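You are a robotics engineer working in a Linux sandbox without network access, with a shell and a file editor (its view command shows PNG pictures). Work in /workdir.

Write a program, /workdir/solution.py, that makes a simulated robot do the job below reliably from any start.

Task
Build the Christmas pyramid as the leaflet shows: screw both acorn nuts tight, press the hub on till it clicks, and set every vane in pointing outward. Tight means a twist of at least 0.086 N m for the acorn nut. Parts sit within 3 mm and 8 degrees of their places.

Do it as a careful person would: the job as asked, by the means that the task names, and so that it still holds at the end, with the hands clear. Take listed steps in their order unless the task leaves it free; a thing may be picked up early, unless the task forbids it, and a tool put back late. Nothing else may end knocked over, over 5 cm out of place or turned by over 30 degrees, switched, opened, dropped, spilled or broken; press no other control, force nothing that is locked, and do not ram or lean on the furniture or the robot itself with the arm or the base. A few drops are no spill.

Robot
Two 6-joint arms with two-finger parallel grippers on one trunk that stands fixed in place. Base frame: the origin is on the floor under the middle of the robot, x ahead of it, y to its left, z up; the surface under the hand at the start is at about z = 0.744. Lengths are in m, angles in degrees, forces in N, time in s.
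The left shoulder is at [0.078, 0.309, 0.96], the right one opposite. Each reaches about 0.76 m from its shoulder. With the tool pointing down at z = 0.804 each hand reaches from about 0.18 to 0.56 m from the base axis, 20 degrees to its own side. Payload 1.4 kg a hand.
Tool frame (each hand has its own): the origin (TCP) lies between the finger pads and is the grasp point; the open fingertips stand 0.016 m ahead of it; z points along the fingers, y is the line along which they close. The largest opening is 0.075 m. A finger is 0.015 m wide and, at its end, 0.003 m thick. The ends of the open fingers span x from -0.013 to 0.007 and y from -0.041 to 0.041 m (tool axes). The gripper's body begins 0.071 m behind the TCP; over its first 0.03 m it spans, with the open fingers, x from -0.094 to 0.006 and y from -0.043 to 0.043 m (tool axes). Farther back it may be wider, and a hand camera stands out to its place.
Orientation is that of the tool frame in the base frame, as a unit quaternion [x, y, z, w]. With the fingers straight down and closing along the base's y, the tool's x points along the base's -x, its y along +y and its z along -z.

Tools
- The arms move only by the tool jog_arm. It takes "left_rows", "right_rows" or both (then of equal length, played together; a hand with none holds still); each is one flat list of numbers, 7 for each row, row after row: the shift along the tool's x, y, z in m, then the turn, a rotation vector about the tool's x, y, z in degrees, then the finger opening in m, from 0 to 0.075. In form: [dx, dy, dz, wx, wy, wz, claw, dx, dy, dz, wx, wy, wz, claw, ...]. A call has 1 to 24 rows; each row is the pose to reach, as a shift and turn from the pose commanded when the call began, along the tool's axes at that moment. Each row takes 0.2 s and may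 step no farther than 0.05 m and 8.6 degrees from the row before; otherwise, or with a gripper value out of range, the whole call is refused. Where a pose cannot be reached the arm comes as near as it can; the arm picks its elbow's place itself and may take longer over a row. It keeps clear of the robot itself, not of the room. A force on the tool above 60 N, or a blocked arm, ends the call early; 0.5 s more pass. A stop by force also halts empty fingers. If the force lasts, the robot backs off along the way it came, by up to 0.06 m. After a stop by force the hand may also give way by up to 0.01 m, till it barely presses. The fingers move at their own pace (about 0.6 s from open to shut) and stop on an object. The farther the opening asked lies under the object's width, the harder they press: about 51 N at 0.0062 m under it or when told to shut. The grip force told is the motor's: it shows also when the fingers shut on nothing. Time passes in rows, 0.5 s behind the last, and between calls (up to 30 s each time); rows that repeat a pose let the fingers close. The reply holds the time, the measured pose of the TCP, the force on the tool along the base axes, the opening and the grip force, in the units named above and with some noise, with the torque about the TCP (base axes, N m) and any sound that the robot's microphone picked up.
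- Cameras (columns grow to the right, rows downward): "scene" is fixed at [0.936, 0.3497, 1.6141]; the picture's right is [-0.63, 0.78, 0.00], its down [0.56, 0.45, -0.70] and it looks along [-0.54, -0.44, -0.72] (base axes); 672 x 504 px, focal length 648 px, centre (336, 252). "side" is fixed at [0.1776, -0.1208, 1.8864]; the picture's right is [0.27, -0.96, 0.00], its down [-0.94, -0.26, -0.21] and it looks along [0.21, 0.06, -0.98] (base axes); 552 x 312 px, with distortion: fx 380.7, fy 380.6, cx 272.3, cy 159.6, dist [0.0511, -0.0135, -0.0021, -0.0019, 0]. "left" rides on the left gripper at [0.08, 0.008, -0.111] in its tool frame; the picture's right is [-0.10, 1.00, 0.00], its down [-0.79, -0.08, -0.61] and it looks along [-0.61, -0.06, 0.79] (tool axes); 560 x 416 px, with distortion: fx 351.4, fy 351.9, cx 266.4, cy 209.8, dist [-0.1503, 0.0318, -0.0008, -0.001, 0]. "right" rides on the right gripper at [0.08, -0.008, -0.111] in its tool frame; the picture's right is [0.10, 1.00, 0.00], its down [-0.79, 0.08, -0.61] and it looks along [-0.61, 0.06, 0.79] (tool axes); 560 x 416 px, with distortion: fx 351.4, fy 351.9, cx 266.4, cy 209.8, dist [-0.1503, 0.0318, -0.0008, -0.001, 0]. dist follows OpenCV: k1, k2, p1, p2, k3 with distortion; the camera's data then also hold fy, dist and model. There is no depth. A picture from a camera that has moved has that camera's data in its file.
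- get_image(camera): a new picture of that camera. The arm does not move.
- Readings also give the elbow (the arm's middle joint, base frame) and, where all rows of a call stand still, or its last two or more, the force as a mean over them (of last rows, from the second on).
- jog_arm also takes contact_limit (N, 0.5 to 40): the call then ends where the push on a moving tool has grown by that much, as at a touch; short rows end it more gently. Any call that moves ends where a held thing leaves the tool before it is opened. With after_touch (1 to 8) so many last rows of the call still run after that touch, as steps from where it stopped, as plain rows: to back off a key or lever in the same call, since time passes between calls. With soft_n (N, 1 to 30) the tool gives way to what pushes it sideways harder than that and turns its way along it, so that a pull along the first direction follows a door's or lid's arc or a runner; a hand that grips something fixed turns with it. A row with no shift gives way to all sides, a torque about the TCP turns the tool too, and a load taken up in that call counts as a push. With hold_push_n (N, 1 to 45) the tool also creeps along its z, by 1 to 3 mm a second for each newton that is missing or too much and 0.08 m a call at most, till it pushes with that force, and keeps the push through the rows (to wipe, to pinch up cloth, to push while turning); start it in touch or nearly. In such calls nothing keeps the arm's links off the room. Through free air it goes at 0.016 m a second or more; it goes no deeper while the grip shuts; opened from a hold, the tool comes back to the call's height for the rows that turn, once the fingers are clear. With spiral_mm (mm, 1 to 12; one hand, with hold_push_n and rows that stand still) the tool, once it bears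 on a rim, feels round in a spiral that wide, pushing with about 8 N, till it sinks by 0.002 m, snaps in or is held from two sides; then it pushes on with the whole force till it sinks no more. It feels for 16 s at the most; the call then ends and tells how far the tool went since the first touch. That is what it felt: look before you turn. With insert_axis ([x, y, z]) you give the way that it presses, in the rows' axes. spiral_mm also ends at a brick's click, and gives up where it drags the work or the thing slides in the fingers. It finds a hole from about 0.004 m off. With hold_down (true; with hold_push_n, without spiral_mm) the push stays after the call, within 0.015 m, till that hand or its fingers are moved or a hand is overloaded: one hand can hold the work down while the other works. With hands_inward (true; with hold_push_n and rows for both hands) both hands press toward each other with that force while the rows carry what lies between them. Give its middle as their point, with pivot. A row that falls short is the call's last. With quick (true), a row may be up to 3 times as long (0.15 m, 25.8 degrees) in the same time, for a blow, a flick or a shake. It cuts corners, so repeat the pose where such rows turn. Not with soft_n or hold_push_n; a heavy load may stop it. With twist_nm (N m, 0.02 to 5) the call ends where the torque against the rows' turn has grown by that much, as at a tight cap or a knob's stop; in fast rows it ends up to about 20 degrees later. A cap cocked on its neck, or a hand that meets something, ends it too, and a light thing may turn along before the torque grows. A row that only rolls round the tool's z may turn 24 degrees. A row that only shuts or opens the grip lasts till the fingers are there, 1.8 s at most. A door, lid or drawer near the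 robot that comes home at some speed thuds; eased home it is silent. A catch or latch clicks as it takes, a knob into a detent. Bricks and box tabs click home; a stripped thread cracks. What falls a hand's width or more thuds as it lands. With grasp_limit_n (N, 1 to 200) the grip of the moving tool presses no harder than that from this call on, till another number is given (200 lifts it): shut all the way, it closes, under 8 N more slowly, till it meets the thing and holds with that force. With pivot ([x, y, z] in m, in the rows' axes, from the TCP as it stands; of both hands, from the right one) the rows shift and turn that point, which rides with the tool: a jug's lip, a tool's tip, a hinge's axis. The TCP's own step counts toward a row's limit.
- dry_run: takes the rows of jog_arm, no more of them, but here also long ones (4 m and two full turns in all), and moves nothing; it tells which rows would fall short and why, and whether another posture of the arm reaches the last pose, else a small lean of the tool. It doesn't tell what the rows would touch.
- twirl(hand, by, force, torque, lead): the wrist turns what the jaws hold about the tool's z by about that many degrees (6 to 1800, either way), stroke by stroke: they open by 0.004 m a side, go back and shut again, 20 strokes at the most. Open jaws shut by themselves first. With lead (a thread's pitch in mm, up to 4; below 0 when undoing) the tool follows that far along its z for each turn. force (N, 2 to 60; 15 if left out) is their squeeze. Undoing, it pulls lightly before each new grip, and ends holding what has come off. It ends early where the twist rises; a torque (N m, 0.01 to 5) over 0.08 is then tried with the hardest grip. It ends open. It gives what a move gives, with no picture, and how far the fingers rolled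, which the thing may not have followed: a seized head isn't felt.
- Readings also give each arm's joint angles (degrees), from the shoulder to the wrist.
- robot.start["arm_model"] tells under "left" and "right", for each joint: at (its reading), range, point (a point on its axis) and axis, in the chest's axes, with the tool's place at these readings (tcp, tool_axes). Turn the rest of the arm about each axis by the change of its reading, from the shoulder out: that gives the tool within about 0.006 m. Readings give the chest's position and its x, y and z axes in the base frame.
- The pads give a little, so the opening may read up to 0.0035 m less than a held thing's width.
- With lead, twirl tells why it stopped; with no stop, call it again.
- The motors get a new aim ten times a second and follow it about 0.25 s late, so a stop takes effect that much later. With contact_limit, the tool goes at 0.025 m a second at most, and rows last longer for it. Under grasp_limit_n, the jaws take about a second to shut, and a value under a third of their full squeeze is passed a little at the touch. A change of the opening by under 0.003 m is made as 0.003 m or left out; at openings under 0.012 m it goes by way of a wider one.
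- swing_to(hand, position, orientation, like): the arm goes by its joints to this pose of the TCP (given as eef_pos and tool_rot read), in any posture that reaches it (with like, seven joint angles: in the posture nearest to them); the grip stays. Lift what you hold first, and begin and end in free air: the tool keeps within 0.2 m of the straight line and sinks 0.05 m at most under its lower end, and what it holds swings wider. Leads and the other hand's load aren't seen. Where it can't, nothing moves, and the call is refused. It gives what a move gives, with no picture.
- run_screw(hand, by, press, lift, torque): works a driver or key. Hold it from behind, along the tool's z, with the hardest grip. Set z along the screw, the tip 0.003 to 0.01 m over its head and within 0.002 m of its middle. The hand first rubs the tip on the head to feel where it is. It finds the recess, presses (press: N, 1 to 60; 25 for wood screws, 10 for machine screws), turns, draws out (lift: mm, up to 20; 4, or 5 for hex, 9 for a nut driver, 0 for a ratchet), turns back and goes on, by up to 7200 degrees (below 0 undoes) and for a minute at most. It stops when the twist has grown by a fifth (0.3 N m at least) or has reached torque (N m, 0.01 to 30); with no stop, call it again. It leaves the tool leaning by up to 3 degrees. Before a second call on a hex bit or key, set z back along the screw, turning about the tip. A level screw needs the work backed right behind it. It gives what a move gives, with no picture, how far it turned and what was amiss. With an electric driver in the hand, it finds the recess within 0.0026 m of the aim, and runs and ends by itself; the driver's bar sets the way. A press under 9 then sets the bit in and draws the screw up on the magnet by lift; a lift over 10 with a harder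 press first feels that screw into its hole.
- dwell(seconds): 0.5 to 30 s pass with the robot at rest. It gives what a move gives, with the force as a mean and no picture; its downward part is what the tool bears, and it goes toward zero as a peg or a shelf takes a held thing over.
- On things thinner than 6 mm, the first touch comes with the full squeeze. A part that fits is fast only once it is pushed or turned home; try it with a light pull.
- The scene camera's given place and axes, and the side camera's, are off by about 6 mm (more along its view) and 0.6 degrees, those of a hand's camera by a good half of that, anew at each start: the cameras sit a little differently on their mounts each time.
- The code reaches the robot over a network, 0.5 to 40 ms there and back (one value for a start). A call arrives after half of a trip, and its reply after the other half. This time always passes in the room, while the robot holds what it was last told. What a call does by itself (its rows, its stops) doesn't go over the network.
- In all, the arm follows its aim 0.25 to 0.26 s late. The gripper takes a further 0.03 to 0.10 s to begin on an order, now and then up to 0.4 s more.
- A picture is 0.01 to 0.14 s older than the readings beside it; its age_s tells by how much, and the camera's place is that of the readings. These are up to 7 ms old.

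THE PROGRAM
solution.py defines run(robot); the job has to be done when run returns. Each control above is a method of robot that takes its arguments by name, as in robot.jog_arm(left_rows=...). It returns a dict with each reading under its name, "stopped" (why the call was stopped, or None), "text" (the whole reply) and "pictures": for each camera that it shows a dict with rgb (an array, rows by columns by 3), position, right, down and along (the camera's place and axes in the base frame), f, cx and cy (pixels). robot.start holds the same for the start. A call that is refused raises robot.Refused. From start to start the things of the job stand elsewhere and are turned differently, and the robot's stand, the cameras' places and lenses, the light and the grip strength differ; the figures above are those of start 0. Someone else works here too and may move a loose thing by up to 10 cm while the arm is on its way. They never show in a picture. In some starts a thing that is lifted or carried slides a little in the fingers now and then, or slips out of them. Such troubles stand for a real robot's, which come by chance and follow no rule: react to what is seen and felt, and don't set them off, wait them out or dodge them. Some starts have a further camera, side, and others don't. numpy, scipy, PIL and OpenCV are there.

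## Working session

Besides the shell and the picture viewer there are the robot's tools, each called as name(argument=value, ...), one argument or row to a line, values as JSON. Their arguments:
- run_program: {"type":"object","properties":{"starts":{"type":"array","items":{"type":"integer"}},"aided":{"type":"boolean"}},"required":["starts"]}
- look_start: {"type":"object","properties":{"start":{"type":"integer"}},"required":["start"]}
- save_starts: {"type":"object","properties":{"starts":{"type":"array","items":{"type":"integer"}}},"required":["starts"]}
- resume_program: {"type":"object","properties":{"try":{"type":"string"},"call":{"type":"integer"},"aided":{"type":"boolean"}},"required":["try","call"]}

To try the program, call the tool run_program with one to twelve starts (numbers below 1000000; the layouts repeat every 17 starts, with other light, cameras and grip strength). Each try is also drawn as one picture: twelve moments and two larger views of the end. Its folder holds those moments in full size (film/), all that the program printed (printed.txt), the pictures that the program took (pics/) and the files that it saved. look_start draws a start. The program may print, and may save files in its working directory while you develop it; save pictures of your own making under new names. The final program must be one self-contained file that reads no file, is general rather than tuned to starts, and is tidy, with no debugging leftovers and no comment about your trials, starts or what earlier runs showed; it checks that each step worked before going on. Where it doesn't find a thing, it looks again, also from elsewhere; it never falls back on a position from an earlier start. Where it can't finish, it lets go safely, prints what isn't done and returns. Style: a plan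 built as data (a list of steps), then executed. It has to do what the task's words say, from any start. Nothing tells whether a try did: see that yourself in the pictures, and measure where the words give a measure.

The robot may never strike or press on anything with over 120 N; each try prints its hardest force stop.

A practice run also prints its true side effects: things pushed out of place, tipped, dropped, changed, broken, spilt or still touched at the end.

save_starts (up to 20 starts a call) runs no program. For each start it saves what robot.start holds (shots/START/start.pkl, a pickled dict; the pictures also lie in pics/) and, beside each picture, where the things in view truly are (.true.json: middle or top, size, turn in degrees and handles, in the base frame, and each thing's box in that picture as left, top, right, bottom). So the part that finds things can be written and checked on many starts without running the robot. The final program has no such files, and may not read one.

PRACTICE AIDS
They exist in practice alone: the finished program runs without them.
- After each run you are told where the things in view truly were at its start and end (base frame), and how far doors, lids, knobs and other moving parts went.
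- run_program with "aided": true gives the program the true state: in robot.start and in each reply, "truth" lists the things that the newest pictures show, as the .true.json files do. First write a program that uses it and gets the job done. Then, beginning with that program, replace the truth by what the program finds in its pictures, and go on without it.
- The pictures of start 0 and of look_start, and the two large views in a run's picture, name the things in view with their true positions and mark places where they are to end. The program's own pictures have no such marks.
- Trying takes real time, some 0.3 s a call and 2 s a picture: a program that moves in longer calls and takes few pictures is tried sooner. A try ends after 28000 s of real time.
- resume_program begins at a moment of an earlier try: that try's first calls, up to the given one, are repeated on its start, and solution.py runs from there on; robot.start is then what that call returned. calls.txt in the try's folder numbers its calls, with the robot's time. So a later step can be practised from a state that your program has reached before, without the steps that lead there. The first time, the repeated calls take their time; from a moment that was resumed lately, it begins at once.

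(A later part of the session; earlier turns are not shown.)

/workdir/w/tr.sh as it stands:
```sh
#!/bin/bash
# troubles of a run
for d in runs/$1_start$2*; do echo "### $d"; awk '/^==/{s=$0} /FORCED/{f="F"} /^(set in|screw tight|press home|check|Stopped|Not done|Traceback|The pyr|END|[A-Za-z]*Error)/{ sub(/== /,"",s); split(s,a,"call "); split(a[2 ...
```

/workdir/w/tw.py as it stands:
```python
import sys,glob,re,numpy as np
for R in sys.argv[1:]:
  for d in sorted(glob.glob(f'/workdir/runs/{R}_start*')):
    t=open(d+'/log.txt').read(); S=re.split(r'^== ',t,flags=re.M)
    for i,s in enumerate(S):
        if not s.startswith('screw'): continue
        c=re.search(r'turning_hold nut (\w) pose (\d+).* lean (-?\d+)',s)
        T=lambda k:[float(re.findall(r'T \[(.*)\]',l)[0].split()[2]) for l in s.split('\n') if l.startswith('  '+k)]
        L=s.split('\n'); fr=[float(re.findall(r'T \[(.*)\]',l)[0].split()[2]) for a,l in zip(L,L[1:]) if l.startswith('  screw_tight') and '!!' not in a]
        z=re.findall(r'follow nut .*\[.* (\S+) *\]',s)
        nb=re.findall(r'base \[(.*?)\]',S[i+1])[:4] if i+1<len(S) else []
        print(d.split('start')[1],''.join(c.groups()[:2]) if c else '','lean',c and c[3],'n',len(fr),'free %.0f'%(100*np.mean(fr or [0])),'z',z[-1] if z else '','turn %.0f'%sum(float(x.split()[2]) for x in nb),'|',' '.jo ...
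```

run_program(
  starts=[136,137,138,139,140,141,142,143,144,145,146,159],
)

```text
start 136: the program ran to its end; ended at 1849 s after 852 calls; force stops 0; side effects: none; picture: runs/055_start136/film.png
truly, at the start (base frame, m): carousel with spindle middle [0.526, 0.007, 0.835], turned -171.0 degrees; turned angel middle [0.485, 0.249, 0.769], turned -110.0 degrees; turned spruce middle [0.336, 0.183, 0.781], turned 5.0 degrees; turned pillar middle [0.557, 0.123, 0.829], turned -96.0 degrees; turned pillar middle [0.563, 0.182, 0.829], turned -96.0 degrees; cross beam middle [0.28, -0.152, 0.769], turned -96.0 degrees; pyramid vane middle [0.472, -0.351, 0.782], turned -6.0 degrees; pyramid vane middle [0.464, -0.431, 0.782], turned -6.0 degrees; pyramid vane middle [0.456, -0.511, 0.782], turned -6.0 degrees; pyramid vane middle [0.322, -0.337, 0.782], turned -6.0 degrees; pyramid vane middle [0.315, -0.416, 0.782], turned -6.0 degrees; pyramid vane middle [0.307, -0.496, 0.782], turned -6.0 degrees; wax tea light middle [0.341, 0.044, 0.764], turned 178.0 degrees; wax tea light middle [0.269, 0.07, 0.759], turned -146.0 degrees; wax tea light middle [0.332, 0.135, 0.764], turned -96.0 degrees; wax tea light middle [0.336, 0.261, 0.758], turned -126.0 degrees
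truly, at the end (base frame, m): carousel with spindle middle [0.439, -0.166, 0.856], turned -116.0 degrees; turned angel middle [0.411, -0.152, 0.805], turned -44.0 degrees; turned spruce middle [0.467, -0.18, 0.805], turned 82.0 degrees; turned pillar middle [0.432, -0.24, 0.833], turned -99.0 degrees; turned pillar middle [0.446, -0.092, 0.833], turned -99.0 degrees; cross beam middle [0.439, -0.167, 0.891], turned 85.0 degrees; pyramid vane middle [0.44, -0.101, 0.942], turned 89.0 degrees; pyramid vane middle [0.495, -0.2, 0.942], turned -31.0 degrees; pyramid vane middle [0.438, -0.231, 0.942], turned -91.0 degrees; pyramid vane middle [0.382, -0.197, 0.942], turned -151.0 degrees; pyramid vane middle [0.496, -0.135, 0.942], turned 29.0 degrees; pyramid vane middle [0.383, -0.132, 0.942], turned 149.0 degrees; wax tea light middle [0.509, -0.122, 0.776], turned 160.0 degrees; wax tea light middle [0.5, -0.224, 0.776], turned 76.0 degrees; wax tea light middle [0.369, -0.211, 0.776], turned -114.0 degrees; wax tea light middle [0.379, -0.109, 0.776], turned 158.0 degrees

start 137: the program ran to its end; ended at 1972 s after 909 calls; force stops 0; side effects: none; picture: runs/055_start137/film.png
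truly, at the start (base frame, m): carousel with spindle middle [0.505, 0.116, 0.828], turned -57.0 degrees; turned angel middle [0.36, 0.215, 0.773], turned 146.0 degrees; turned spruce middle [0.533, 0.37, 0.746], turned 11.0 degrees; turned pillar middle [0.52, 0.217, 0.822], turned -87.0 degrees; turned pillar middle [0.517, 0.277, 0.822], turned -87.0 degrees; cross beam middle [0.286, -0.095, 0.762], turned -87.0 degrees; pyramid vane middle [0.506, -0.264, 0.775], turned 3.0 degrees; pyramid vane middle [0.51, -0.344, 0.775], turned 3.0 degrees; pyramid vane middle [0.514, -0.424, 0.775], turned 3.0 degrees; pyramid vane middle [0.356, -0.272, 0.775], turned 3.0 degrees; pyramid vane middle [0.36, -0.352, 0.775], turned 3.0 degrees; pyramid vane middle [0.364, -0.432, 0.775], turned 3.0 degrees; wax tea light middle [0.303, 0.056, 0.757], turned -87.0 degrees; wax tea light middle [0.251, 0.303, 0.757], turned 43.0 degrees; wax tea light middle [0.284, 0.226, 0.757], turned 105.0 degrees; wax tea light middle [0.396, 0.319, 0.753], turned 1.0 degrees
truly, at the end (base frame, m): carousel with spindle middle [0.445, -0.087, 0.849], turned -79.0 degrees; turned angel middle [0.414, -0.093, 0.797], turned 58.0 degrees; turned spruce middle [0.475, -0.081, 0.797], turned 60.0 degrees; turned pillar middle [0.448, -0.161, 0.826], turned -91.0 degrees; turned pillar middle [0.442, -0.013, 0.826], turned -90.0 degrees; cross beam middle [0.445, -0.087, 0.884], turned 93.0 degrees; pyramid vane middle [0.499, -0.124, 0.935], turned -34.0 degrees; pyramid vane middle [0.504, -0.059, 0.935], turned 26.0 degrees; pyramid vane middle [0.441, -0.153, 0.935], turned -94.0 degrees; pyramid vane middle [0.449, -0.022, 0.935], turned 86.0 degrees; pyramid vane middle [0.386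, -0.116, 0.935], turned -154.0 degrees; pyramid vane middle [0.391, -0.051, 0.935], turned 146.0 degrees; wax tea light middle [0.513, -0.136, 0.769], turned -123.0 degrees; wax tea light middle [0.382, -0.141, 0.769], turned -117.0 degrees; wax tea light middle [0.508, -0.033, 0.769], turned -157.0 degrees; wax tea light middle [0.378, -0.039, 0.769], turned -37.0 degrees

start 138: the program ran to its end; ended at 2117 s after 1005 calls; force stops 0; side effects: none; picture: runs/055_start138/film.png
truly, at the start (base frame, m): carousel with spindle middle [0.525, 0.25, 0.83], turned -59.0 degrees; turned angel middle [0.443, 0.386, 0.776], turned -14.0 degrees; turned spruce middle [0.471, 0.492, 0.749], turned 170.0 degrees; turned pillar middle [0.544, 0.35, 0.825], turned -89.0 degrees; turned pillar middle [0.543, 0.41, 0.825], turned -89.0 degrees; cross beam middle [0.3, 0.046, 0.765], turned -89.0 degrees; pyramid vane middle [0.514, -0.131, 0.777], turned 1.0 degrees; pyramid vane middle [0.515, -0.21, 0.777], turned 1.0 degrees; pyramid vane middle [0.516, -0.29, 0.777], turned 1.0 degrees; pyramid vane middle [0.364, -0.133, 0.777], turned 1.0 degrees; pyramid vane middle [0.365, -0.213, 0.777], turned 1.0 degrees; pyramid vane middle [0.366, -0.293, 0.777], turned 1.0 degrees; wax tea light middle [0.278, 0.265, 0.76], turned 63.0 degrees; wax tea light middle [0.265, 0.404, 0.756], turned -72.0 degrees; wax tea light middle [0.35, 0.356, 0.76], turned 177.0 degrees; wax tea light middle [0.329, 0.432, 0.76], turned 6.0 degrees
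truly, at the end (base frame, m): carousel with spindle middle [0.459, 0.049, 0.851], turned 55.0 degrees; turned angel middle [0.484, 0.031, 0.8], turned 3.0 degrees; turned spruce middle [0.433, 0.067, 0.8], turned 113.0 degrees; turned pillar middle [0.459, -0.025, 0.829], turned 178.0 degrees; turned pillar middle [0.458, 0.123, 0.829], turned -92.0 degrees; cross beam middle [0.459, 0.049, 0.887], turned -89.0 degrees; pyramid vane middle [0.432, 0.108, 0.937], turned 114.0 degrees; pyramid vane middle [0.394, 0.055, 0.937], turned 174.0 degrees; pyramid vane middle [0.421, -0.005, 0.937], turned -126.0 degrees; pyramid vane middle [0.497, 0.102, 0.937], turned 54.0 degrees; pyramid vane middle [0.485, -0.011, 0.937], turned -66.0 degrees; pyramid vane middle [0.524, 0.042, 0.937], turned -6.0 degrees; wax tea light middle [0.525, -0.002, 0.772], turned -79.0 degrees; wax tea light middle [0.524, 0.1, 0.772], turned 16.0 degrees; wax tea light middle [0.394, -0.003, 0.772], turned 100.0 degrees; wax tea light middle [0.393, 0.099, 0.772], turned -4.0 degrees

start 139: the program ran to its end; ended at 1874 s after 856 calls; force stops 0; side effects: none; picture: runs/055_start139/film.png
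truly, at the start (base frame, m): carousel with spindle middle [0.507, 0.141, 0.823], turned -65.0 degrees; turned angel middle [0.439, 0.302, 0.769], turned -82.0 degrees; turned spruce middle [0.467, 0.39, 0.742], turned 170.0 degrees; turned pillar middle [0.535, 0.239, 0.818], turned -95.0 degrees; turned pillar middle [0.539, 0.299, 0.818], turned -95.0 degrees; cross beam middle [0.262, -0.04, 0.758], turned -95.0 degrees; pyramid vane middle [0.457, -0.236, 0.77], turned -5.0 degrees; pyramid vane middle [0.451, -0.316, 0.77], turned -5.0 degrees; pyramid vane middle [0.445, -0.395, 0.77], turned -5.0 degrees; pyramid vane middle [0.308, -0.224, 0.77], turned -5.0 degrees; pyramid vane middle [0.302, -0.304, 0.77], turned -5.0 degrees; pyramid vane middle [0.295, -0.383, 0.77], turned -5.0 degrees; wax tea light middle [0.298, 0.108, 0.753], turned -95.0 degrees; wax tea light middle [0.304, 0.178, 0.753], turned -95.0 degrees; wax tea light middle [0.309, 0.248, 0.753], turned -95.0 degrees; wax tea light middle [0.307, 0.306, 0.753], turned 179.0 degrees
truly, at the end (base frame, m): carousel with spindle middle [0.421, -0.052, 0.844], turned -154.0 degrees; turned angel middle [0.407, -0.024, 0.793], turned -92.0 degrees; turned spruce middle [0.434, -0.08, 0.793], turned -168.0 degrees; turned pillar middle [0.414, -0.126, 0.822], turned -99.0 degrees; turned pillar middle [0.427, 0.022, 0.822], turned -98.0 degrees; cross beam middle [0.421, -0.052, 0.88], turned -95.0 degrees; pyramid vane middle [0.417, -0.117, 0.93], turned -94.0 degrees; pyramid vane middle [0.475, -0.088, 0.93], turned -34.0 degrees; pyramid vane middle [0.362, -0.081, 0.93], turned -154.0 degrees; pyramid vane middle [0.48, -0.023, 0.93], turned 26.0 degrees; pyramid vane middle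 [0.425, 0.013, 0.93], turned 86.0 degrees; pyramid vane middle [0.366, -0.016, 0.93], turned 146.0 degrees; wax tea light middle [0.481, -0.108, 0.765], turned -76.0 degrees; wax tea light middle [0.49, -0.007, 0.765], turned -111.0 degrees; wax tea light middle [0.351, -0.097, 0.765], turned 172.0 degrees; wax tea light middle [0.36, 0.004, 0.765], turned -82.0 degrees

start 140: the program ran to its end; ended at 1912 s after 965 calls; force stops 0; side effects: none; picture: runs/055_start140/film.png
truly, at the start (base frame, m): carousel with spindle middle [0.574, 0.069, 0.833], turned -76.0 degrees; turned angel middle [0.535, 0.187, 0.778], turned -119.0 degrees; turned spruce middle [0.564, 0.237, 0.779], turned -79.0 degrees; turned pillar middle [0.601, 0.181, 0.827], turned -91.0 degrees; turned pillar middle [0.602, 0.241, 0.827], turned -91.0 degrees; cross beam middle [0.346, -0.113, 0.767], turned -91.0 degrees; pyramid vane middle [0.552, -0.298, 0.78], turned -1.0 degrees; pyramid vane middle [0.55, -0.378, 0.78], turned -1.0 degrees; pyramid vane middle [0.549, -0.458, 0.78], turned -1.0 degrees; pyramid vane middle [0.402, -0.294, 0.78], turned -1.0 degrees; pyramid vane middle [0.4, -0.374, 0.78], turned -1.0 degrees; pyramid vane middle [0.399, -0.454, 0.78], turned -1.0 degrees; wax tea light middle [0.339, 0.043, 0.762], turned -13.0 degrees; wax tea light middle [0.307, 0.116, 0.75], turned -2.0 degrees; wax tea light middle [0.421, 0.225, 0.762], turned 128.0 degrees; wax tea light middle [0.411, 0.303, 0.756], turned -101.0 degrees
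truly, at the end (base frame, m): carousel with spindle middle [0.505, -0.116, 0.854], turned 96.0 degrees; turned angel middle [0.474, -0.12, 0.802], turned -5.0 degrees; turned spruce middle [0.535, -0.113, 0.803], turned 75.0 degrees; turned pillar middle [0.503, -0.19, 0.831], turned -93.0 degrees; turned pillar middle [0.507, -0.042, 0.831], turned -93.0 degrees; cross beam middle [0.505, -0.116, 0.889], turned 89.0 degrees; pyramid vane middle [0.521, -0.179, 0.94], turned -76.0 degrees; pyramid vane middle [0.568, -0.134, 0.94], turned -16.0 degrees; pyramid vane middle [0.552, -0.07, 0.94], turned 44.0 degrees; pyramid vane middle [0.442, -0.098, 0.94], turned 164.0 degrees; pyramid vane middle [0.489, -0.052, 0.94], turned 104.0 degrees; pyramid vane middle [0.458, -0.162, 0.94], turned -136.0 degrees; wax tea light middle [0.571, -0.067, 0.774], turned -115.0 degrees; wax tea light middle [0.569, -0.168, 0.774], turned 102.0 degrees; wax tea light middle [0.439, -0.165, 0.774], turned 132.0 degrees; wax tea light middle [0.44, -0.063, 0.774], turned -162.0 degrees

start 141: the program ran to its end; ended at 2095 s after 980 calls; force stops 0; side effects: none; picture: runs/055_start141/film.png
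truly, at the start (base frame, m): carousel with spindle middle [0.452, 0.184, 0.825], turned -60.0 degrees; turned angel middle [0.424, 0.4, 0.759], turned 21.0 degrees; turned spruce middle [0.412, 0.326, 0.771], turned 71.0 degrees; turned pillar middle [0.472, 0.285, 0.82], turned -90.0 degrees; turned pillar middle [0.471, 0.345, 0.82], turned -90.0 degrees; cross beam middle [0.224, -0.016, 0.76], turned -90.0 degrees; pyramid vane middle [0.435, -0.196, 0.772], turned 0.0 degrees; pyramid vane middle [0.435, -0.276, 0.772], turned 0.0 degrees; pyramid vane middle [0.435, -0.356, 0.772], turned 0.0 degrees; pyramid vane middle [0.285, -0.196, 0.772], turned 0.0 degrees; pyramid vane middle [0.285, -0.276, 0.772], turned 0.0 degrees; pyramid vane middle [0.285, -0.356, 0.772], turned 0.0 degrees; wax tea light middle [0.247, 0.134, 0.755], turned -90.0 degrees; wax tea light middle [0.196, 0.215, 0.752], turned 162.0 degrees; wax tea light middle [0.247, 0.274, 0.755], turned -90.0 degrees; wax tea light middle [0.264, 0.347, 0.755], turned -18.0 degrees
truly, at the end (base frame, m): carousel with spindle middle [0.386, -0.016, 0.846], turned -64.0 degrees; turned angel middle [0.413, -0.002, 0.795], turned 15.0 degrees; turned spruce middle [0.357, -0.029, 0.795], turned -148.0 degrees; turned pillar middle [0.384, -0.089, 0.824], turned -94.0 degrees; turned pillar middle [0.387, 0.058, 0.824], turned -94.0 degrees; cross beam middle [0.386, -0.015, 0.882], turned -91.0 degrees; pyramid vane middle [0.434, 0.028, 0.932], turned 42.0 degrees; pyramid vane middle [0.372, 0.048, 0.932], turned 102.0 degrees; pyramid vane middle [0.448, -0.036, 0.932], turned -18.0 degrees; pyramid vane middle [0.337, -0.06, 0.932], turned -138.0 degrees; pyramid vane middle [0.399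, -0.08, 0.932], turned -78.0 degrees; pyramid vane middle [0.323, 0.004, 0.932], turned 162.0 degrees; wax tea light middle [0.449, -0.068, 0.767], turned -108.0 degrees; wax tea light middle [0.321, 0.037, 0.767], turned -148.0 degrees; wax tea light middle [0.451, 0.034, 0.767], turned -18.0 degrees; wax tea light middle [0.319, -0.066, 0.767], turned 178.0 degrees

start 142: the program ran to its end; ended at 2071 s after 994 calls; force stops 0; side effects: none; picture: runs/055_start142/film.png
truly, at the start (base frame, m): carousel with spindle middle [0.622, 0.17, 0.835], turned -66.0 degrees; turned angel middle [0.594, 0.421, 0.755], turned 170.0 degrees; turned spruce middle [0.5, 0.375, 0.781], turned 133.0 degrees; turned pillar middle [0.653, 0.267, 0.83], turned -96.0 degrees; turned pillar middle [0.66, 0.326, 0.83], turned -96.0 degrees; cross beam middle [0.372, -0.004, 0.77], turned -96.0 degrees; pyramid vane middle [0.561, -0.206, 0.782], turned -6.0 degrees; pyramid vane middle [0.552, -0.285, 0.782], turned -6.0 degrees; pyramid vane middle [0.543, -0.365, 0.782], turned -6.0 degrees; pyramid vane middle [0.412, -0.189, 0.782], turned -6.0 degrees; pyramid vane middle [0.403, -0.269, 0.782], turned -6.0 degrees; pyramid vane middle [0.394, -0.348, 0.782], turned -6.0 degrees; wax tea light middle [0.377, 0.13, 0.765], turned 150.0 degrees; wax tea light middle [0.42, 0.212, 0.765], turned -96.0 degrees; wax tea light middle [0.428, 0.282, 0.765], turned -96.0 degrees; wax tea light middle [0.54, 0.314, 0.765], turned -150.0 degrees
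truly, at the end (base frame, m): carousel with spindle middle [0.53, -0.021, 0.856], turned -8.0 degrees; turned angel middle [0.534, 0.01, 0.805], turned 71.0 degrees; turned spruce middle [0.526, -0.052, 0.805], turned -96.0 degrees; turned pillar middle [0.522, -0.095, 0.834], turned -100.0 degrees; turned pillar middle [0.539, 0.052, 0.834], turned -100.0 degrees; cross beam middle [0.531, -0.022, 0.892], turned -96.0 degrees; pyramid vane middle [0.514, 0.042, 0.942], turned 104.0 degrees; pyramid vane middle [0.467, -0.003, 0.942], turned 164.0 degrees; pyramid vane middle [0.483, -0.067, 0.942], turned -136.0 degrees; pyramid vane middle [0.577, 0.024, 0.942], turned 44.0 degrees; pyramid vane middle [0.546, -0.085, 0.942], turned -76.0 degrees; pyramid vane middle [0.593, -0.039, 0.942], turned -16.0 degrees; wax tea light middle [0.589, -0.08, 0.777], turned 133.0 degrees; wax tea light middle [0.601, 0.022, 0.777], turned -61.0 degrees; wax tea light middle [0.459, -0.064, 0.777], turned -76.0 degrees; wax tea light middle [0.471, 0.036, 0.777], turned -24.0 degrees

start 143: the program ran to its end; ended at 1954 s after 887 calls; force stops 0; side effects: none; picture: runs/055_start143/film.png
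truly, at the start (base frame, m): carousel with spindle middle [0.564, -0.009, 0.832], turned -67.0 degrees; turned angel middle [0.425, 0.255, 0.751], turned 1.0 degrees; turned spruce middle [0.496, 0.256, 0.751], turned -10.0 degrees; turned pillar middle [0.596, 0.088, 0.826], turned -97.0 degrees; turned pillar middle [0.603, 0.148, 0.826], turned -97.0 degrees; cross beam middle [0.313, -0.18, 0.766], turned -97.0 degrees; pyramid vane middle [0.5, -0.384, 0.779], turned -7.0 degrees; pyramid vane middle [0.491, -0.463, 0.779], turned -7.0 degrees; pyramid vane middle [0.481, -0.543, 0.779], turned -7.0 degrees; pyramid vane middle [0.351, -0.366, 0.779], turned -7.0 degrees; pyramid vane middle [0.342, -0.445, 0.779], turned -7.0 degrees; pyramid vane middle [0.332, -0.525, 0.779], turned -7.0 degrees; wax tea light middle [0.334, -0.052, 0.761], turned -51.0 degrees; wax tea light middle [0.363, 0.036, 0.761], turned -97.0 degrees; wax tea light middle [0.455, 0.1, 0.761], turned 141.0 degrees; wax tea light middle [0.535, 0.098, 0.761], turned -31.0 degrees
truly, at the end (base frame, m): carousel with spindle middle [0.47, -0.198, 0.853], turned -49.0 degrees; turned angel middle [0.493, -0.177, 0.802], turned -11.0 degrees; turned spruce middle [0.447, -0.219, 0.802], turned -151.0 degrees; turned pillar middle [0.461, -0.271, 0.83], turned -100.0 degrees; turned pillar middle [0.479, -0.125, 0.83], turned -101.0 degrees; cross beam middle [0.47, -0.199, 0.888], turned 83.0 degrees; pyramid vane middle [0.481, -0.133, 0.939], turned 80.0 degrees; pyramid vane middle [0.42, -0.156, 0.939], turned 140.0 degrees; pyramid vane middle [0.459, -0.262, 0.939], turned -100.0 degrees; pyramid vane middle [0.52, -0.24, 0.939], turned -40.0 degrees; pyramid vane middle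 [0.409, -0.22, 0.939], turned -160.0 degrees; pyramid vane middle [0.532, -0.175, 0.939], turned 20.0 degrees; wax tea light middle [0.529, -0.256, 0.773], turned -53.0 degrees; wax tea light middle [0.541, -0.156, 0.773], turned -102.0 degrees; wax tea light middle [0.399, -0.241, 0.773], turned 137.0 degrees; wax tea light middle [0.412, -0.139, 0.773], turned -31.0 degrees

start 144: the program ran to its end; ended at 2079 s after 1028 calls; force stops 0; side effects: none; picture: runs/055_start144/film.png
truly, at the start (base frame, m): carousel with spindle middle [0.63, 0.099, 0.828], turned -67.0 degrees; turned angel middle [0.582, 0.206, 0.774], turned -97.0 degrees; turned spruce middle [0.464, 0.28, 0.774], turned 98.0 degrees; turned pillar middle [0.661, 0.196, 0.823], turned -97.0 degrees; turned pillar middle [0.668, 0.256, 0.823], turned -97.0 degrees; cross beam middle [0.379, -0.073, 0.763], turned -97.0 degrees; pyramid vane middle [0.567, -0.276, 0.776], turned -7.0 degrees; pyramid vane middle [0.558, -0.355, 0.776], turned -7.0 degrees; pyramid vane middle [0.548, -0.435, 0.776], turned -7.0 degrees; pyramid vane middle [0.418, -0.258, 0.776], turned -7.0 degrees; pyramid vane middle [0.409, -0.338, 0.776], turned -7.0 degrees; pyramid vane middle [0.399, -0.417, 0.776], turned -7.0 degrees; wax tea light middle [0.39, 0.293, 0.754], turned 178.0 degrees; wax tea light middle [0.405, 0.15, 0.758], turned 173.0 degrees; wax tea light middle [0.436, 0.213, 0.758], turned -97.0 degrees; wax tea light middle [0.536, 0.311, 0.758], turned 148.0 degrees
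truly, at the end (base frame, m): carousel with spindle middle [0.536, -0.093, 0.849], turned -158.0 degrees; turned angel middle [0.548, -0.122, 0.798], turned 95.0 degrees; turned spruce middle [0.524, -0.064, 0.798], turned 67.0 degrees; turned pillar middle [0.521, -0.166, 0.827], turned -105.0 degrees; turned pillar middle [0.55, -0.021, 0.827], turned -102.0 degrees; cross beam middle [0.536, -0.093, 0.885], turned -101.0 degrees; pyramid vane middle [0.477, -0.122, 0.936], turned -154.0 degrees; pyramid vane middle [0.532, -0.158, 0.936], turned -94.0 degrees; pyramid vane middle [0.482, -0.056, 0.936], turned 146.0 degrees; pyramid vane middle [0.54, -0.027, 0.936], turned 86.0 degrees; pyramid vane middle [0.59, -0.129, 0.936], turned -34.0 degrees; pyramid vane middle [0.595, -0.064, 0.936], turned 26.0 degrees; wax tea light middle [0.481, -0.03, 0.77], turned -113.0 degrees; wax tea light middle [0.59, -0.156, 0.77], turned 168.0 degrees; wax tea light middle [0.61, -0.055, 0.77], turned -169.0 degrees; wax tea light middle [0.461, -0.131, 0.77], turned 58.0 degrees

start 145: the program ran to its end; ended at 2420 s after 1230 calls; force stops 0; side effects: none; picture: runs/055_start145/film.png
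truly, at the start (base frame, m): carousel with spindle middle [0.633, 0.006, 0.838], turned -64.0 degrees; turned angel middle [0.499, 0.261, 0.757], turned -173.0 degrees; turned spruce middle [0.569, 0.206, 0.784], turned 94.0 degrees; turned pillar middle [0.66, 0.104, 0.833], turned -94.0 degrees; turned pillar middle [0.664, 0.164, 0.833], turned -94.0 degrees; cross beam middle [0.39, -0.178, 0.773], turned -94.0 degrees; pyramid vane middle [0.587, -0.372, 0.785], turned -4.0 degrees; pyramid vane middle [0.581, -0.452, 0.785], turned -4.0 degrees; pyramid vane middle [0.575, -0.532, 0.785], turned -4.0 degrees; pyramid vane middle [0.437, -0.361, 0.785], turned -4.0 degrees; pyramid vane middle [0.432, -0.441, 0.785], turned -4.0 degrees; pyramid vane middle [0.426, -0.521, 0.785], turned -4.0 degrees; wax tea light middle [0.425, -0.03, 0.768], turned -94.0 degrees; wax tea light middle [0.43, 0.04, 0.768], turned -94.0 degrees; wax tea light middle [0.435, 0.11, 0.768], turned -94.0 degrees; wax tea light middle [0.433, 0.204, 0.768], turned 79.0 degrees
truly, at the end (base frame, m): carousel with spindle middle [0.547, -0.189, 0.859], turned 169.0 degrees; turned angel middle [0.553, -0.159, 0.808], turned -160.0 degrees; turned spruce middle [0.541, -0.219, 0.808], turned -67.0 degrees; turned pillar middle [0.544, -0.262, 0.837], turned -94.0 degrees; turned pillar middle [0.55, -0.115, 0.837], turned -96.0 degrees; cross beam middle [0.547, -0.189, 0.895], turned 88.0 degrees; pyramid vane middle [0.569, -0.25, 0.945], turned -70.0 degrees; pyramid vane middle [0.524, -0.127, 0.945], turned 110.0 degrees; pyramid vane middle [0.589, -0.138, 0.945], turned 50.0 degrees; pyramid vane middle [0.505, -0.239, 0.945], turned -130.0 degrees; pyramid vane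 middle [0.611, -0.2, 0.945], turned -10.0 degrees; pyramid vane middle [0.482, -0.178, 0.945], turned 170.0 degrees; wax tea light middle [0.61, -0.242, 0.78], turned -150.0 degrees; wax tea light middle [0.614, -0.14, 0.78], turned -146.0 degrees; wax tea light middle [0.479, -0.237, 0.78], turned -98.0 degrees; wax tea light middle [0.483, -0.135, 0.78], turned 80.0 degrees

start 146: the program ran to its end; ended at 2134 s after 1009 calls; force stops 0; side effects: none; picture: runs/055_start146/film.png
truly, at the start (base frame, m): carousel with spindle middle [0.552, 0.218, 0.827], turned -60.0 degrees; turned angel middle [0.361, 0.332, 0.773], turned 67.0 degrees; turned spruce middle [0.513, 0.321, 0.773], turned -73.0 degrees; turned pillar middle [0.573, 0.318, 0.822], turned -90.0 degrees; turned pillar middle [0.573, 0.378, 0.822], turned -90.0 degrees; cross beam middle [0.321, 0.02, 0.762], turned -90.0 degrees; pyramid vane middle [0.53, -0.162, 0.775], turned 0.0 degrees; pyramid vane middle [0.529, -0.242, 0.775], turned 0.0 degrees; pyramid vane middle [0.529, -0.322, 0.775], turned 0.0 degrees; pyramid vane middle [0.38, -0.16, 0.775], turned 0.0 degrees; pyramid vane middle [0.379, -0.24, 0.775], turned 0.0 degrees; pyramid vane middle [0.379, -0.32, 0.775], turned 0.0 degrees; wax tea light middle [0.317, 0.155, 0.757], turned 86.0 degrees; wax tea light middle [0.306, 0.281, 0.757], turned -28.0 degrees; wax tea light middle [0.402, 0.411, 0.757], turned 94.0 degrees; wax tea light middle [0.348, 0.38, 0.757], turned -90.0 degrees
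truly, at the end (base frame, m): carousel with spindle middle [0.479, 0.018, 0.848], turned 37.0 degrees; turned angel middle [0.46, 0.043, 0.797], turned -33.0 degrees; turned spruce middle [0.498, -0.006, 0.797], turned 171.0 degrees; turned pillar middle [0.479, -0.056, 0.826], turned 176.0 degrees; turned pillar middle [0.48, 0.093, 0.826], turned -93.0 degrees; cross beam middle [0.479, 0.018, 0.884], turned -90.0 degrees; pyramid vane middle [0.418, 0.042, 0.935], turned 159.0 degrees; pyramid vane middle [0.428, -0.022, 0.935], turned -141.0 degrees; pyramid vane middle [0.488, -0.046, 0.935], turned -81.0 degrees; pyramid vane middle [0.469, 0.083, 0.935], turned 99.0 degrees; pyramid vane middle [0.54, -0.005, 0.935], turned -21.0 degrees; pyramid vane middle [0.53, 0.059, 0.935], turned 39.0 degrees; wax tea light middle [0.545, -0.033, 0.769], turned 63.0 degrees; wax tea light middle [0.545, 0.07, 0.769], turned 55.0 degrees; wax tea light middle [0.414, 0.07, 0.769], turned 92.0 degrees; wax tea light middle [0.414, -0.032, 0.769], turned -115.0 degrees

start 159: the program ran to its end; ended at 2321 s after 906 calls; force stops 0; side effects: none; picture: runs/055_start159/film.png
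truly, at the start (base frame, m): carousel with spindle middle [0.622, 0.17, 0.835], turned -66.0 degrees; turned angel middle [0.6, 0.419, 0.754], turned 172.0 degrees; turned spruce middle [0.5, 0.375, 0.781], turned 133.0 degrees; turned pillar middle [0.653, 0.267, 0.83], turned -96.0 degrees; turned pillar middle [0.66, 0.326, 0.83], turned -96.0 degrees; cross beam middle [0.372, -0.004, 0.77], turned -96.0 degrees; pyramid vane middle [0.561, -0.206, 0.782], turned -6.0 degrees; pyramid vane middle [0.552, -0.285, 0.782], turned -6.0 degrees; pyramid vane middle [0.543, -0.365, 0.782], turned -6.0 degrees; pyramid vane middle [0.412, -0.189, 0.782], turned -6.0 degrees; pyramid vane middle [0.403, -0.269, 0.782], turned -6.0 degrees; pyramid vane middle [0.394, -0.348, 0.782], turned -6.0 degrees; wax tea light middle [0.377, 0.13, 0.765], turned 150.0 degrees; wax tea light middle [0.42, 0.212, 0.765], turned -96.0 degrees; wax tea light middle [0.428, 0.282, 0.765], turned -96.0 degrees; wax tea light middle [0.54, 0.314, 0.765], turned -150.0 degrees
truly, at the end (base frame, m): carousel with spindle middle [0.529, -0.032, 0.856], turned -145.0 degrees; turned angel middle [0.581, -0.17, 0.767], turned -33.0 degrees; turned spruce middle [0.512, -0.007, 0.805], turned 136.0 degrees; turned pillar middle [0.388, -0.189, 0.801], turned 57.0 degrees; turned pillar middle [0.516, -0.148, 0.795], turned -164.0 degrees; cross beam middle [0.428, -0.116, 0.788], turned -162.0 degrees; pyramid vane middle [0.56, -0.213, 0.782], turned -15.0 degrees; pyramid vane middle [0.552, -0.286, 0.782], turned -6.0 degrees; pyramid vane middle [0.544, -0.365, 0.782], turned -6.0 degrees; pyramid vane middle [0.411, -0.196, 0.782], turned -15.0 degrees; pyramid vane middle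 [0.404, -0.267, 0.782], turned -4.0 degrees; pyramid vane middle [0.394, -0.348, 0.782], turned -6.0 degrees; wax tea light middle [0.584, -0.095, 0.777], turned 124.0 degrees; wax tea light middle [0.602, 0.006, 0.777], turned 151.0 degrees; wax tea light middle [0.455, -0.071, 0.777], turned -89.0 degrees; wax tea light middle [0.474, 0.03, 0.777], turned 159.0 degrees
```

```bash
cd /workdir; bash w/tr.sh 055 | cut -c1-220 | head -120; ls runs/055_start159
```

```text
### runs/055_start136
  carousel is not where it was @31
  The pyramid is built. @843
  END wall 2819 cpu 125 @843
### runs/055_start137
  The pyramid is built. @900
  END wall 2892 cpu 132 @900
### runs/055_start138
  The pyramid is built. @997
  END wall 3456 cpu 168 @997
### runs/055_start139
  tea light slipped @236
  The pyramid is built. @847
  END wall 2727 cpu 137 @847
### runs/055_start140
  The pyramid is built. @957
  END wall 3035 cpu 134 @957
### runs/055_start141
  angel does not go in @103
  vane cannot be set down as it is held @813
  The pyramid is built. @970
  END wall 3267 cpu 138 @970
### runs/055_start142
  beam slipped @292
  The pyramid is built. @987
  END wall 3474 cpu 150 @987
### runs/055_start143
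  nut is not where it was @376
  The pyramid is built. @878
  END wall 2880 cpu 148 @878
### runs/055_start144
  angel is not where it was @89
  vane cannot be set down as it is held @803 @833
  The pyramid is built. @1020
  END wall 3175 cpu 135 @1020
### runs/055_start145
  spruce slipped @77
  angel is not where it was @118
  nut slipped @537
  vane cannot be set down as it is held @989 @1048
  The pyramid is built. @1221
  END wall 3955 cpu 171 @1221
### runs/055_start146
  The pyramid is built. @1001
  END wall 3099 cpu 156 @1001
### runs/055_start159
  nut cannot be set down as it is held @509
  nut is not between the fingers @559
  nut slipped @575
  nut does not go in @601 @720
  nut cannot be taken where it lies @809 @814 @819 @835 @840 @846 @851 @857 @863
  nut is not between the fingers @869
  Not done: set in nut, screw tight nut, set in hub, press home hub, set in vane, set in vane, set in vane, set  @869
  END wall 3944 cpu 462 @869
calls.txt
ck_116.pkl
ck_172.pkl
ck_197.pkl
ck_225.pkl
ck_248.pkl
ck_279.pkl
ck_30.pkl
ck_305.pkl
ck_331.pkl
ck_337.pkl
ck_368.pkl
ck_394.pkl
ck_509.pkl
ck_559.pkl
ck_575.pkl
ck_601.pkl
ck_720.pkl
ck_809.pkl
ck_814.pkl
ck_819.pkl
ck_82.pkl
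ck_835.pkl
ck_840.pkl
ck_846.pkl
ck_851.pkl
ck_857.pkl
ck_863.pkl
ck_869.pkl
film
film.png
log.txt
o0010.jpg
o0012.jpg
o0014.jpg
o0016.jpg
o0018.jpg
o0020.jpg
o0022.jpg
o0034.jpg
o0036.jpg
o0039.jpg
o0041.jpg
o0043.jpg
o0045.jpg
o0048.jpg
o0055.jpg
o0056.jpg
o0063.jpg
o0064.jpg
o0077.jpg
o0078.jpg
o0081.jpg
o0082.jpg
o0086.jpg
o0095.jpg
o0096.jpg
o0104.jpg
o0105.jpg
o0111.jpg
o0112.jpg
o0115.jpg
o0116.jpg
o0125.jpg
o0127.jpg
o0129.jpg
o0137.jpg
o0145.jpg
o0147.jpg
o0151.jpg
o0161.jpg
o0162.jpg
o0167.jpg
o0168.jpg
o0171.jpg
o0172.jpg
o0177.jpg
o0186.jpg
o0187.jpg
o0192.jpg
o0193.jpg
o0196.jpg
o0197.jpg
o0202.jpg
o0210.jpg
o0211.jpg
o0220.jpg
o0221.jpg
o0224.jpg
o0225.jpg
o0229.jpg
o0237.jpg
o0238.jpg
o0243.jpg
o0244.jpg
o0247.jpg
o0248.jpg
o0252.jpg
o0259.jpg
o0260.jpg
o0274.jpg
o0275.jpg
o0278.jpg
o0279.jpg
o0283.jpg
o0291.jpg
o0292.jpg
o0300.jpg
o0301.jpg
o0304.jpg
o0305.jpg
o0308.jpg
o0315.jpg
o0316.jpg
o0326.jpg
o0327.jpg
o0330.jpg
o0331.jpg
o0334.jpg
o0337.jpg
o0339.jpg
o0348.jpg
o0349.jpg
o0363.jpg
o0364.jpg
o0367.jpg
o0368.jpg
o0372.jpg
o0379.jpg
o0380.jpg
o0388.jpg
o0389.jpg
o0394.jpg
o0397.jpg
o0404.jpg
o0420.jpg
o0436.jpg
o0452.jpg
o0468.jpg
o0485.jpg
o0516.jpg
o0518.jpg
o0520.jpg
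o0529.jpg
o0530.jpg
o0538.jpg
o0539.jpg
o0543.jpg
o0544.jpg
o0549.jpg
o0550.jpg
o0555.jpg
o0561.jpg
o0563.jpg
o0565.jpg
o0567.jpg
o0569.jpg
o0577.jpg
o0579.jpg
o0583.jpg
o0586.jpg
o0588.jpg
o0596.jpg
o0607.jpg
o0609.jpg
o0611.jpg
o0613.jpg
o0615.jpg
o0617.jpg
o0619.jpg
o0621.jpg
o0623.jpg
o0625.jpg
o0627.jpg
o0630.jpg
o0639.jpg
o0640.jpg
o0646.jpg
o0647.jpg
o0653.jpg
o0654.jpg
o0662.jpg
o0663.jpg
o0669.jpg
o0670.jpg
o0677.jpg
o0678.jpg
o0685.jpg
o0686.jpg
o0688.jpg
o0689.jpg
o0697.jpg
o0698.jpg
o0700.jpg
o0701.jpg
o0711.jpg
o0712.jpg
o0722.jpg
o0724.jpg
o0726.jpg
o0728.jpg
o0731.jpg
o0741.jpg
o0742.jpg
o0748.jpg
o0749.jpg
o0756.jpg
o0757.jpg
o0764.jpg
o0765.jpg
o0774.jpg
o0775.jpg
o0777.jpg
o0778.jpg
o0784.jpg
o0785.jpg
o0791.jpg
o0792.jpg
o0798.jpg
o0799.jpg
o0804.jpg
o0812.jpg
o0814.jpg
o0816.jpg
o0819.jpg
o0822.jpg
o0825.jpg
o0833.jpg
o0835.jpg
o0837.jpg
o0840.jpg
o0843.jpg
o0846.jpg
o0848.jpg
o0851.jpg
o0854.jpg
o0857.jpg
o0860.jpg
o0863.jpg
o0866.jpg
o0869.jpg
o0872.jpg
o0875.jpg
o0883.jpg
o0885.jpg
o0888.jpg
o0891.jpg
o0897.jpg
pics
printed.txt
solution.py
v0010.pkl
v0012.pkl
v0014.pkl
v0016.pkl
v0018.pkl
v0020.pkl
v0022.pkl
v0034.pkl
v0036.pkl
v0039.pkl
v0041.pkl
v0043.pkl
v0045.pkl
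v0048.pkl
v0055.pkl
v0056.pkl
v0063.pkl
v0064.pkl
v0077.pkl
v0078.pkl
v0081.pkl
v0082.pkl
v0086.pkl
v0095.pkl
v0096.pkl
v0104.pkl
v0105.pkl
v0111.pkl
v0112.pkl
v0115.pkl
v0116.pkl
v0125.pkl
v0127.pkl
v0129.pkl
v0137.pkl
v0145.pkl
v0147.pkl
v0151.pkl
v0161.pkl
v0162.pkl
v0167.pkl
v0168.pkl
v0171.pkl
v0172.pkl
v0177.pkl
v0186.pkl
v0187.pkl
v0192.pkl
v0193.pkl
v0196.pkl
v0197.pkl
v0202.pkl
v0210.pkl
v0211.pkl
v0220.pkl
v0221.pkl
v0224.pkl
v0225.pkl
v0229.pkl
v0237.pkl
v0238.pkl
v0243.pkl
v0244.pkl
v0247.pkl
v0248.pkl
v0252.pkl
v0259.pkl
v0260.pkl
v0274.pkl
v0275.pkl
v0278.pkl
v0279.pkl
v0283.pkl
v0291.pkl
v0292.pkl
v0300.pkl
v0301.pkl
v0304.pkl
v0305.pkl
v0308.pkl
v0315.pkl
v0316.pkl
v0326.pkl
v0327.pkl
v0330.pkl
v0331.pkl
v0334.pkl
v0337.pkl
v0339.pkl
v0348.pkl
v0349.pkl
v0363.pkl
v0364.pkl
v0367.pkl
v0368.pkl
v0372.pkl
v0379.pkl
v0380.pkl
v0388.pkl
v0389.pkl
v0394.pkl
v0397.pkl
v0404.pkl
v0420.pkl
v0436.pkl
v0452.pkl
v0468.pkl
v0485.pkl
v0516.pkl
v0518.pkl
v0520.pkl
v0529.pkl
v0530.pkl
v0538.pkl
v0539.pkl
v0543.pkl
v0544.pkl
v0549.pkl
v0550.pkl
v0555.pkl
v0561.pkl
v0563.pkl
v0565.pkl
v0567.pkl
v0569.pkl
v0577.pkl
v0579.pkl
v0583.pkl
v0586.pkl
v0588.pkl
v0596.pkl
v0607.pkl
v0609.pkl
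v0611.pkl
v0613.pkl
v0615.pkl
v0617.pkl
v0619.pkl
v0621.pkl
v0623.pkl
v0625.pkl
v0627.pkl
v0630.pkl
v0639.pkl
v0640.pkl
v0646.pkl
v0647.pkl
v0653.pkl
v0654.pkl
v0662.pkl
v0663.pkl
v0669.pkl
v0670.pkl
v0677.pkl
v0678.pkl
v0685.pkl
v0686.pkl
v0688.pkl
v0689.pkl
v0697.pkl
v0698.pkl
v0700.pkl
v0701.pkl
v0711.pkl
v0712.pkl
v0722.pkl
v0724.pkl
v0726.pkl
v0728.pkl
v0731.pkl
v0741.pkl
v0742.pkl
v0748.pkl
v0749.pkl
v0756.pkl
v0757.pkl
v0764.pkl
v0765.pkl
v0774.pkl
v0775.pkl
v0777.pkl
v0778.pkl
v0784.pkl
v0785.pkl
v0791.pkl
v0792.pkl
v0798.pkl
v0799.pkl
v0804.pkl
v0812.pkl
v0814.pkl
v0816.pkl
v0819.pkl
v0822.pkl
v0825.pkl
v0833.pkl
v0835.pkl
v0837.pkl
v0840.pkl
v0843.pkl
v0846.pkl
v0848.pkl
v0851.pkl
v0854.pkl
v0857.pkl
v0860.pkl
v0863.pkl
v0866.pkl
v0869.pkl
v0872.pkl
v0875.pkl
v0883.pkl
v0885.pkl
v0888.pkl
v0891.pkl
v0897.pkl
```

```bash
cd /workdir; export OMP_NUM_THREADS=1 OPENBLAS_NUM_THREADS=1; python w/tw.py 055 | cut -c1-200 | head -60; wc -l src/*
```

```text
136 R13 lean 0 n 10 free 4 z 134. turn 0 | 9 12 13 15 16 13 19 23 11 9
136 R13 lean 7 n 9 free 4 z 134.2 turn 0 | -1 0 1 5 2 5 2 5 0 3 2 2 2 4 7 4 6 3 2 0 2 0 6 12 30
137 R9 lean 35 n 15 free 4 z 134.6 turn -0 | 2 0 4 1 2 2 0 2 2 1 0 6 2 4 3 3 2 2 4 4 7 3 4 1 50
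137 R13 lean 7 n 10 free 3 z 134. turn -0 | 4 0 4 2 2 3 3 -1 1 7 11 6 8 12 12 16 14 16 17 23 7 21
138 L13 lean 7 n 11 free 3 z 134. turn -0 | 9 6 10 14 12 11 16 13 18 21 4 11
138 L9 lean 42 n 14 free 3 z 134.1 turn 0 | 2 0 2 1 1 5 6 2 5 5 4 1 0 3 3 3 5 5 2 2 3 2 4 -1 64
139 L13 lean 7 n 10 free 3 z 134.1 turn -0 | 9 14 11 11 16 14 19 17 13 9
139 R13 lean 7 n 10 free 3 z 134. turn 0 | 7 7 11 9 11 10 14 21 18 2 10
140 R10 lean 35 n 13 free 3 z 134. turn 0 | 0 1 2 5 5 5 0 4 2 5 3 1 1 -1 2 -2 5 1 4 1 6 3 10 10 27
140 R9 lean 42 n 10 free 3 z 135.9 turn -1 | 1 8 4 4 4 2 1 5 2 4 1 4 -1 5 5 6 3 2 5 9 1 4 0 2 70
141 L13 lean 7 n 10 free 3 z 134.2 turn 0 | 12 10 10 14 11 14 17 18 21 14 10
141 R13 lean 7 n 10 free 3 z 134. turn 0 | 2 7 4 8 7 4 13 11 11 15 13 13 18 22 1 15
142 L9 lean 58 n 14 free 2 z 134.4 turn 0 | 0 3 1 5 2 1 0 4 2 2 3 2 5 4 4 2 3 6 3 2 2 1 5 11 31
142 R9 lean 46 n 14 free 3 z 134. turn 0 | 1 4 0 1 6 4 3 3 2 3 4 1 1 2 5 3 4 5 1 1 5 3 0 4 57
143 R12 lean 7 n 11 free 3 z 134.3 turn -1 | 10 9 12 8 13 11 10 5 11 13 12 12 12 17 19 18 9 17
143 R13 lean 7 n 10 free 4 z 134.1 turn -0 | 6 6 4 7 10 8 12 16 14 16 14 15 19 20 5 15
144 R7 lean 42 n 16 free 4 z 135.6 turn 0 | 1 2 3 -3 5 3 1 4 2 3 2 -1 5 3 8 7 7 11 8 11 14 2 4 3 72
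144 R9 lean 35 n 14 free 3 z 134.3 turn -0 | 2 -1 2 -1 0 2 0 5 1 4 1 5 5 3 2 1 7 0 -1 1 6 2 1 3 49
145 R9 lean 28 n 15 free 4 z 134.5 turn 0 | 8 7 14 10 12 12 19 20 14 9
145 R9 lean 42 n 13 free 4 z 134.5 turn -0 | -1 3 2 4 2 5 3 -3 5 -1 1 8 2 1 4 2 -2 4 6 1 6 2 2 2 161
146 L10 lean 28 n 14 free 3 z 135. turn 0 | 4 9 5 6 7 10 14 10 14 10 16 13 15 25 13 15
146 R8 lean 35 n 16 free 3 z 134.2 turn -0 | 1 3 5 4 1 -1 3 3 1 1 1 5 4 1 1 4 -1 4 4 3 5 0 19 31 25
159 L9 lean 58 n 15 free 2 z 134.2 turn 0 | 4 8 11 11 9 10 12 6 14 14 15 15 15 14 15 18 20 12 18
   134 src/10_math.py
   192 src/20_shapes.py
    94 src/30_arm.py
   336 src/40_vision.py
    92 src/50_parts.py
   120 src/55_kinds.py
   306 src/60_hand.py
   167 src/65_bench.py
   247 src/70_plan.py
   310 src/80_find.py
   360 src/85_handle.py
   347 src/90_job.py
  2705 total
```

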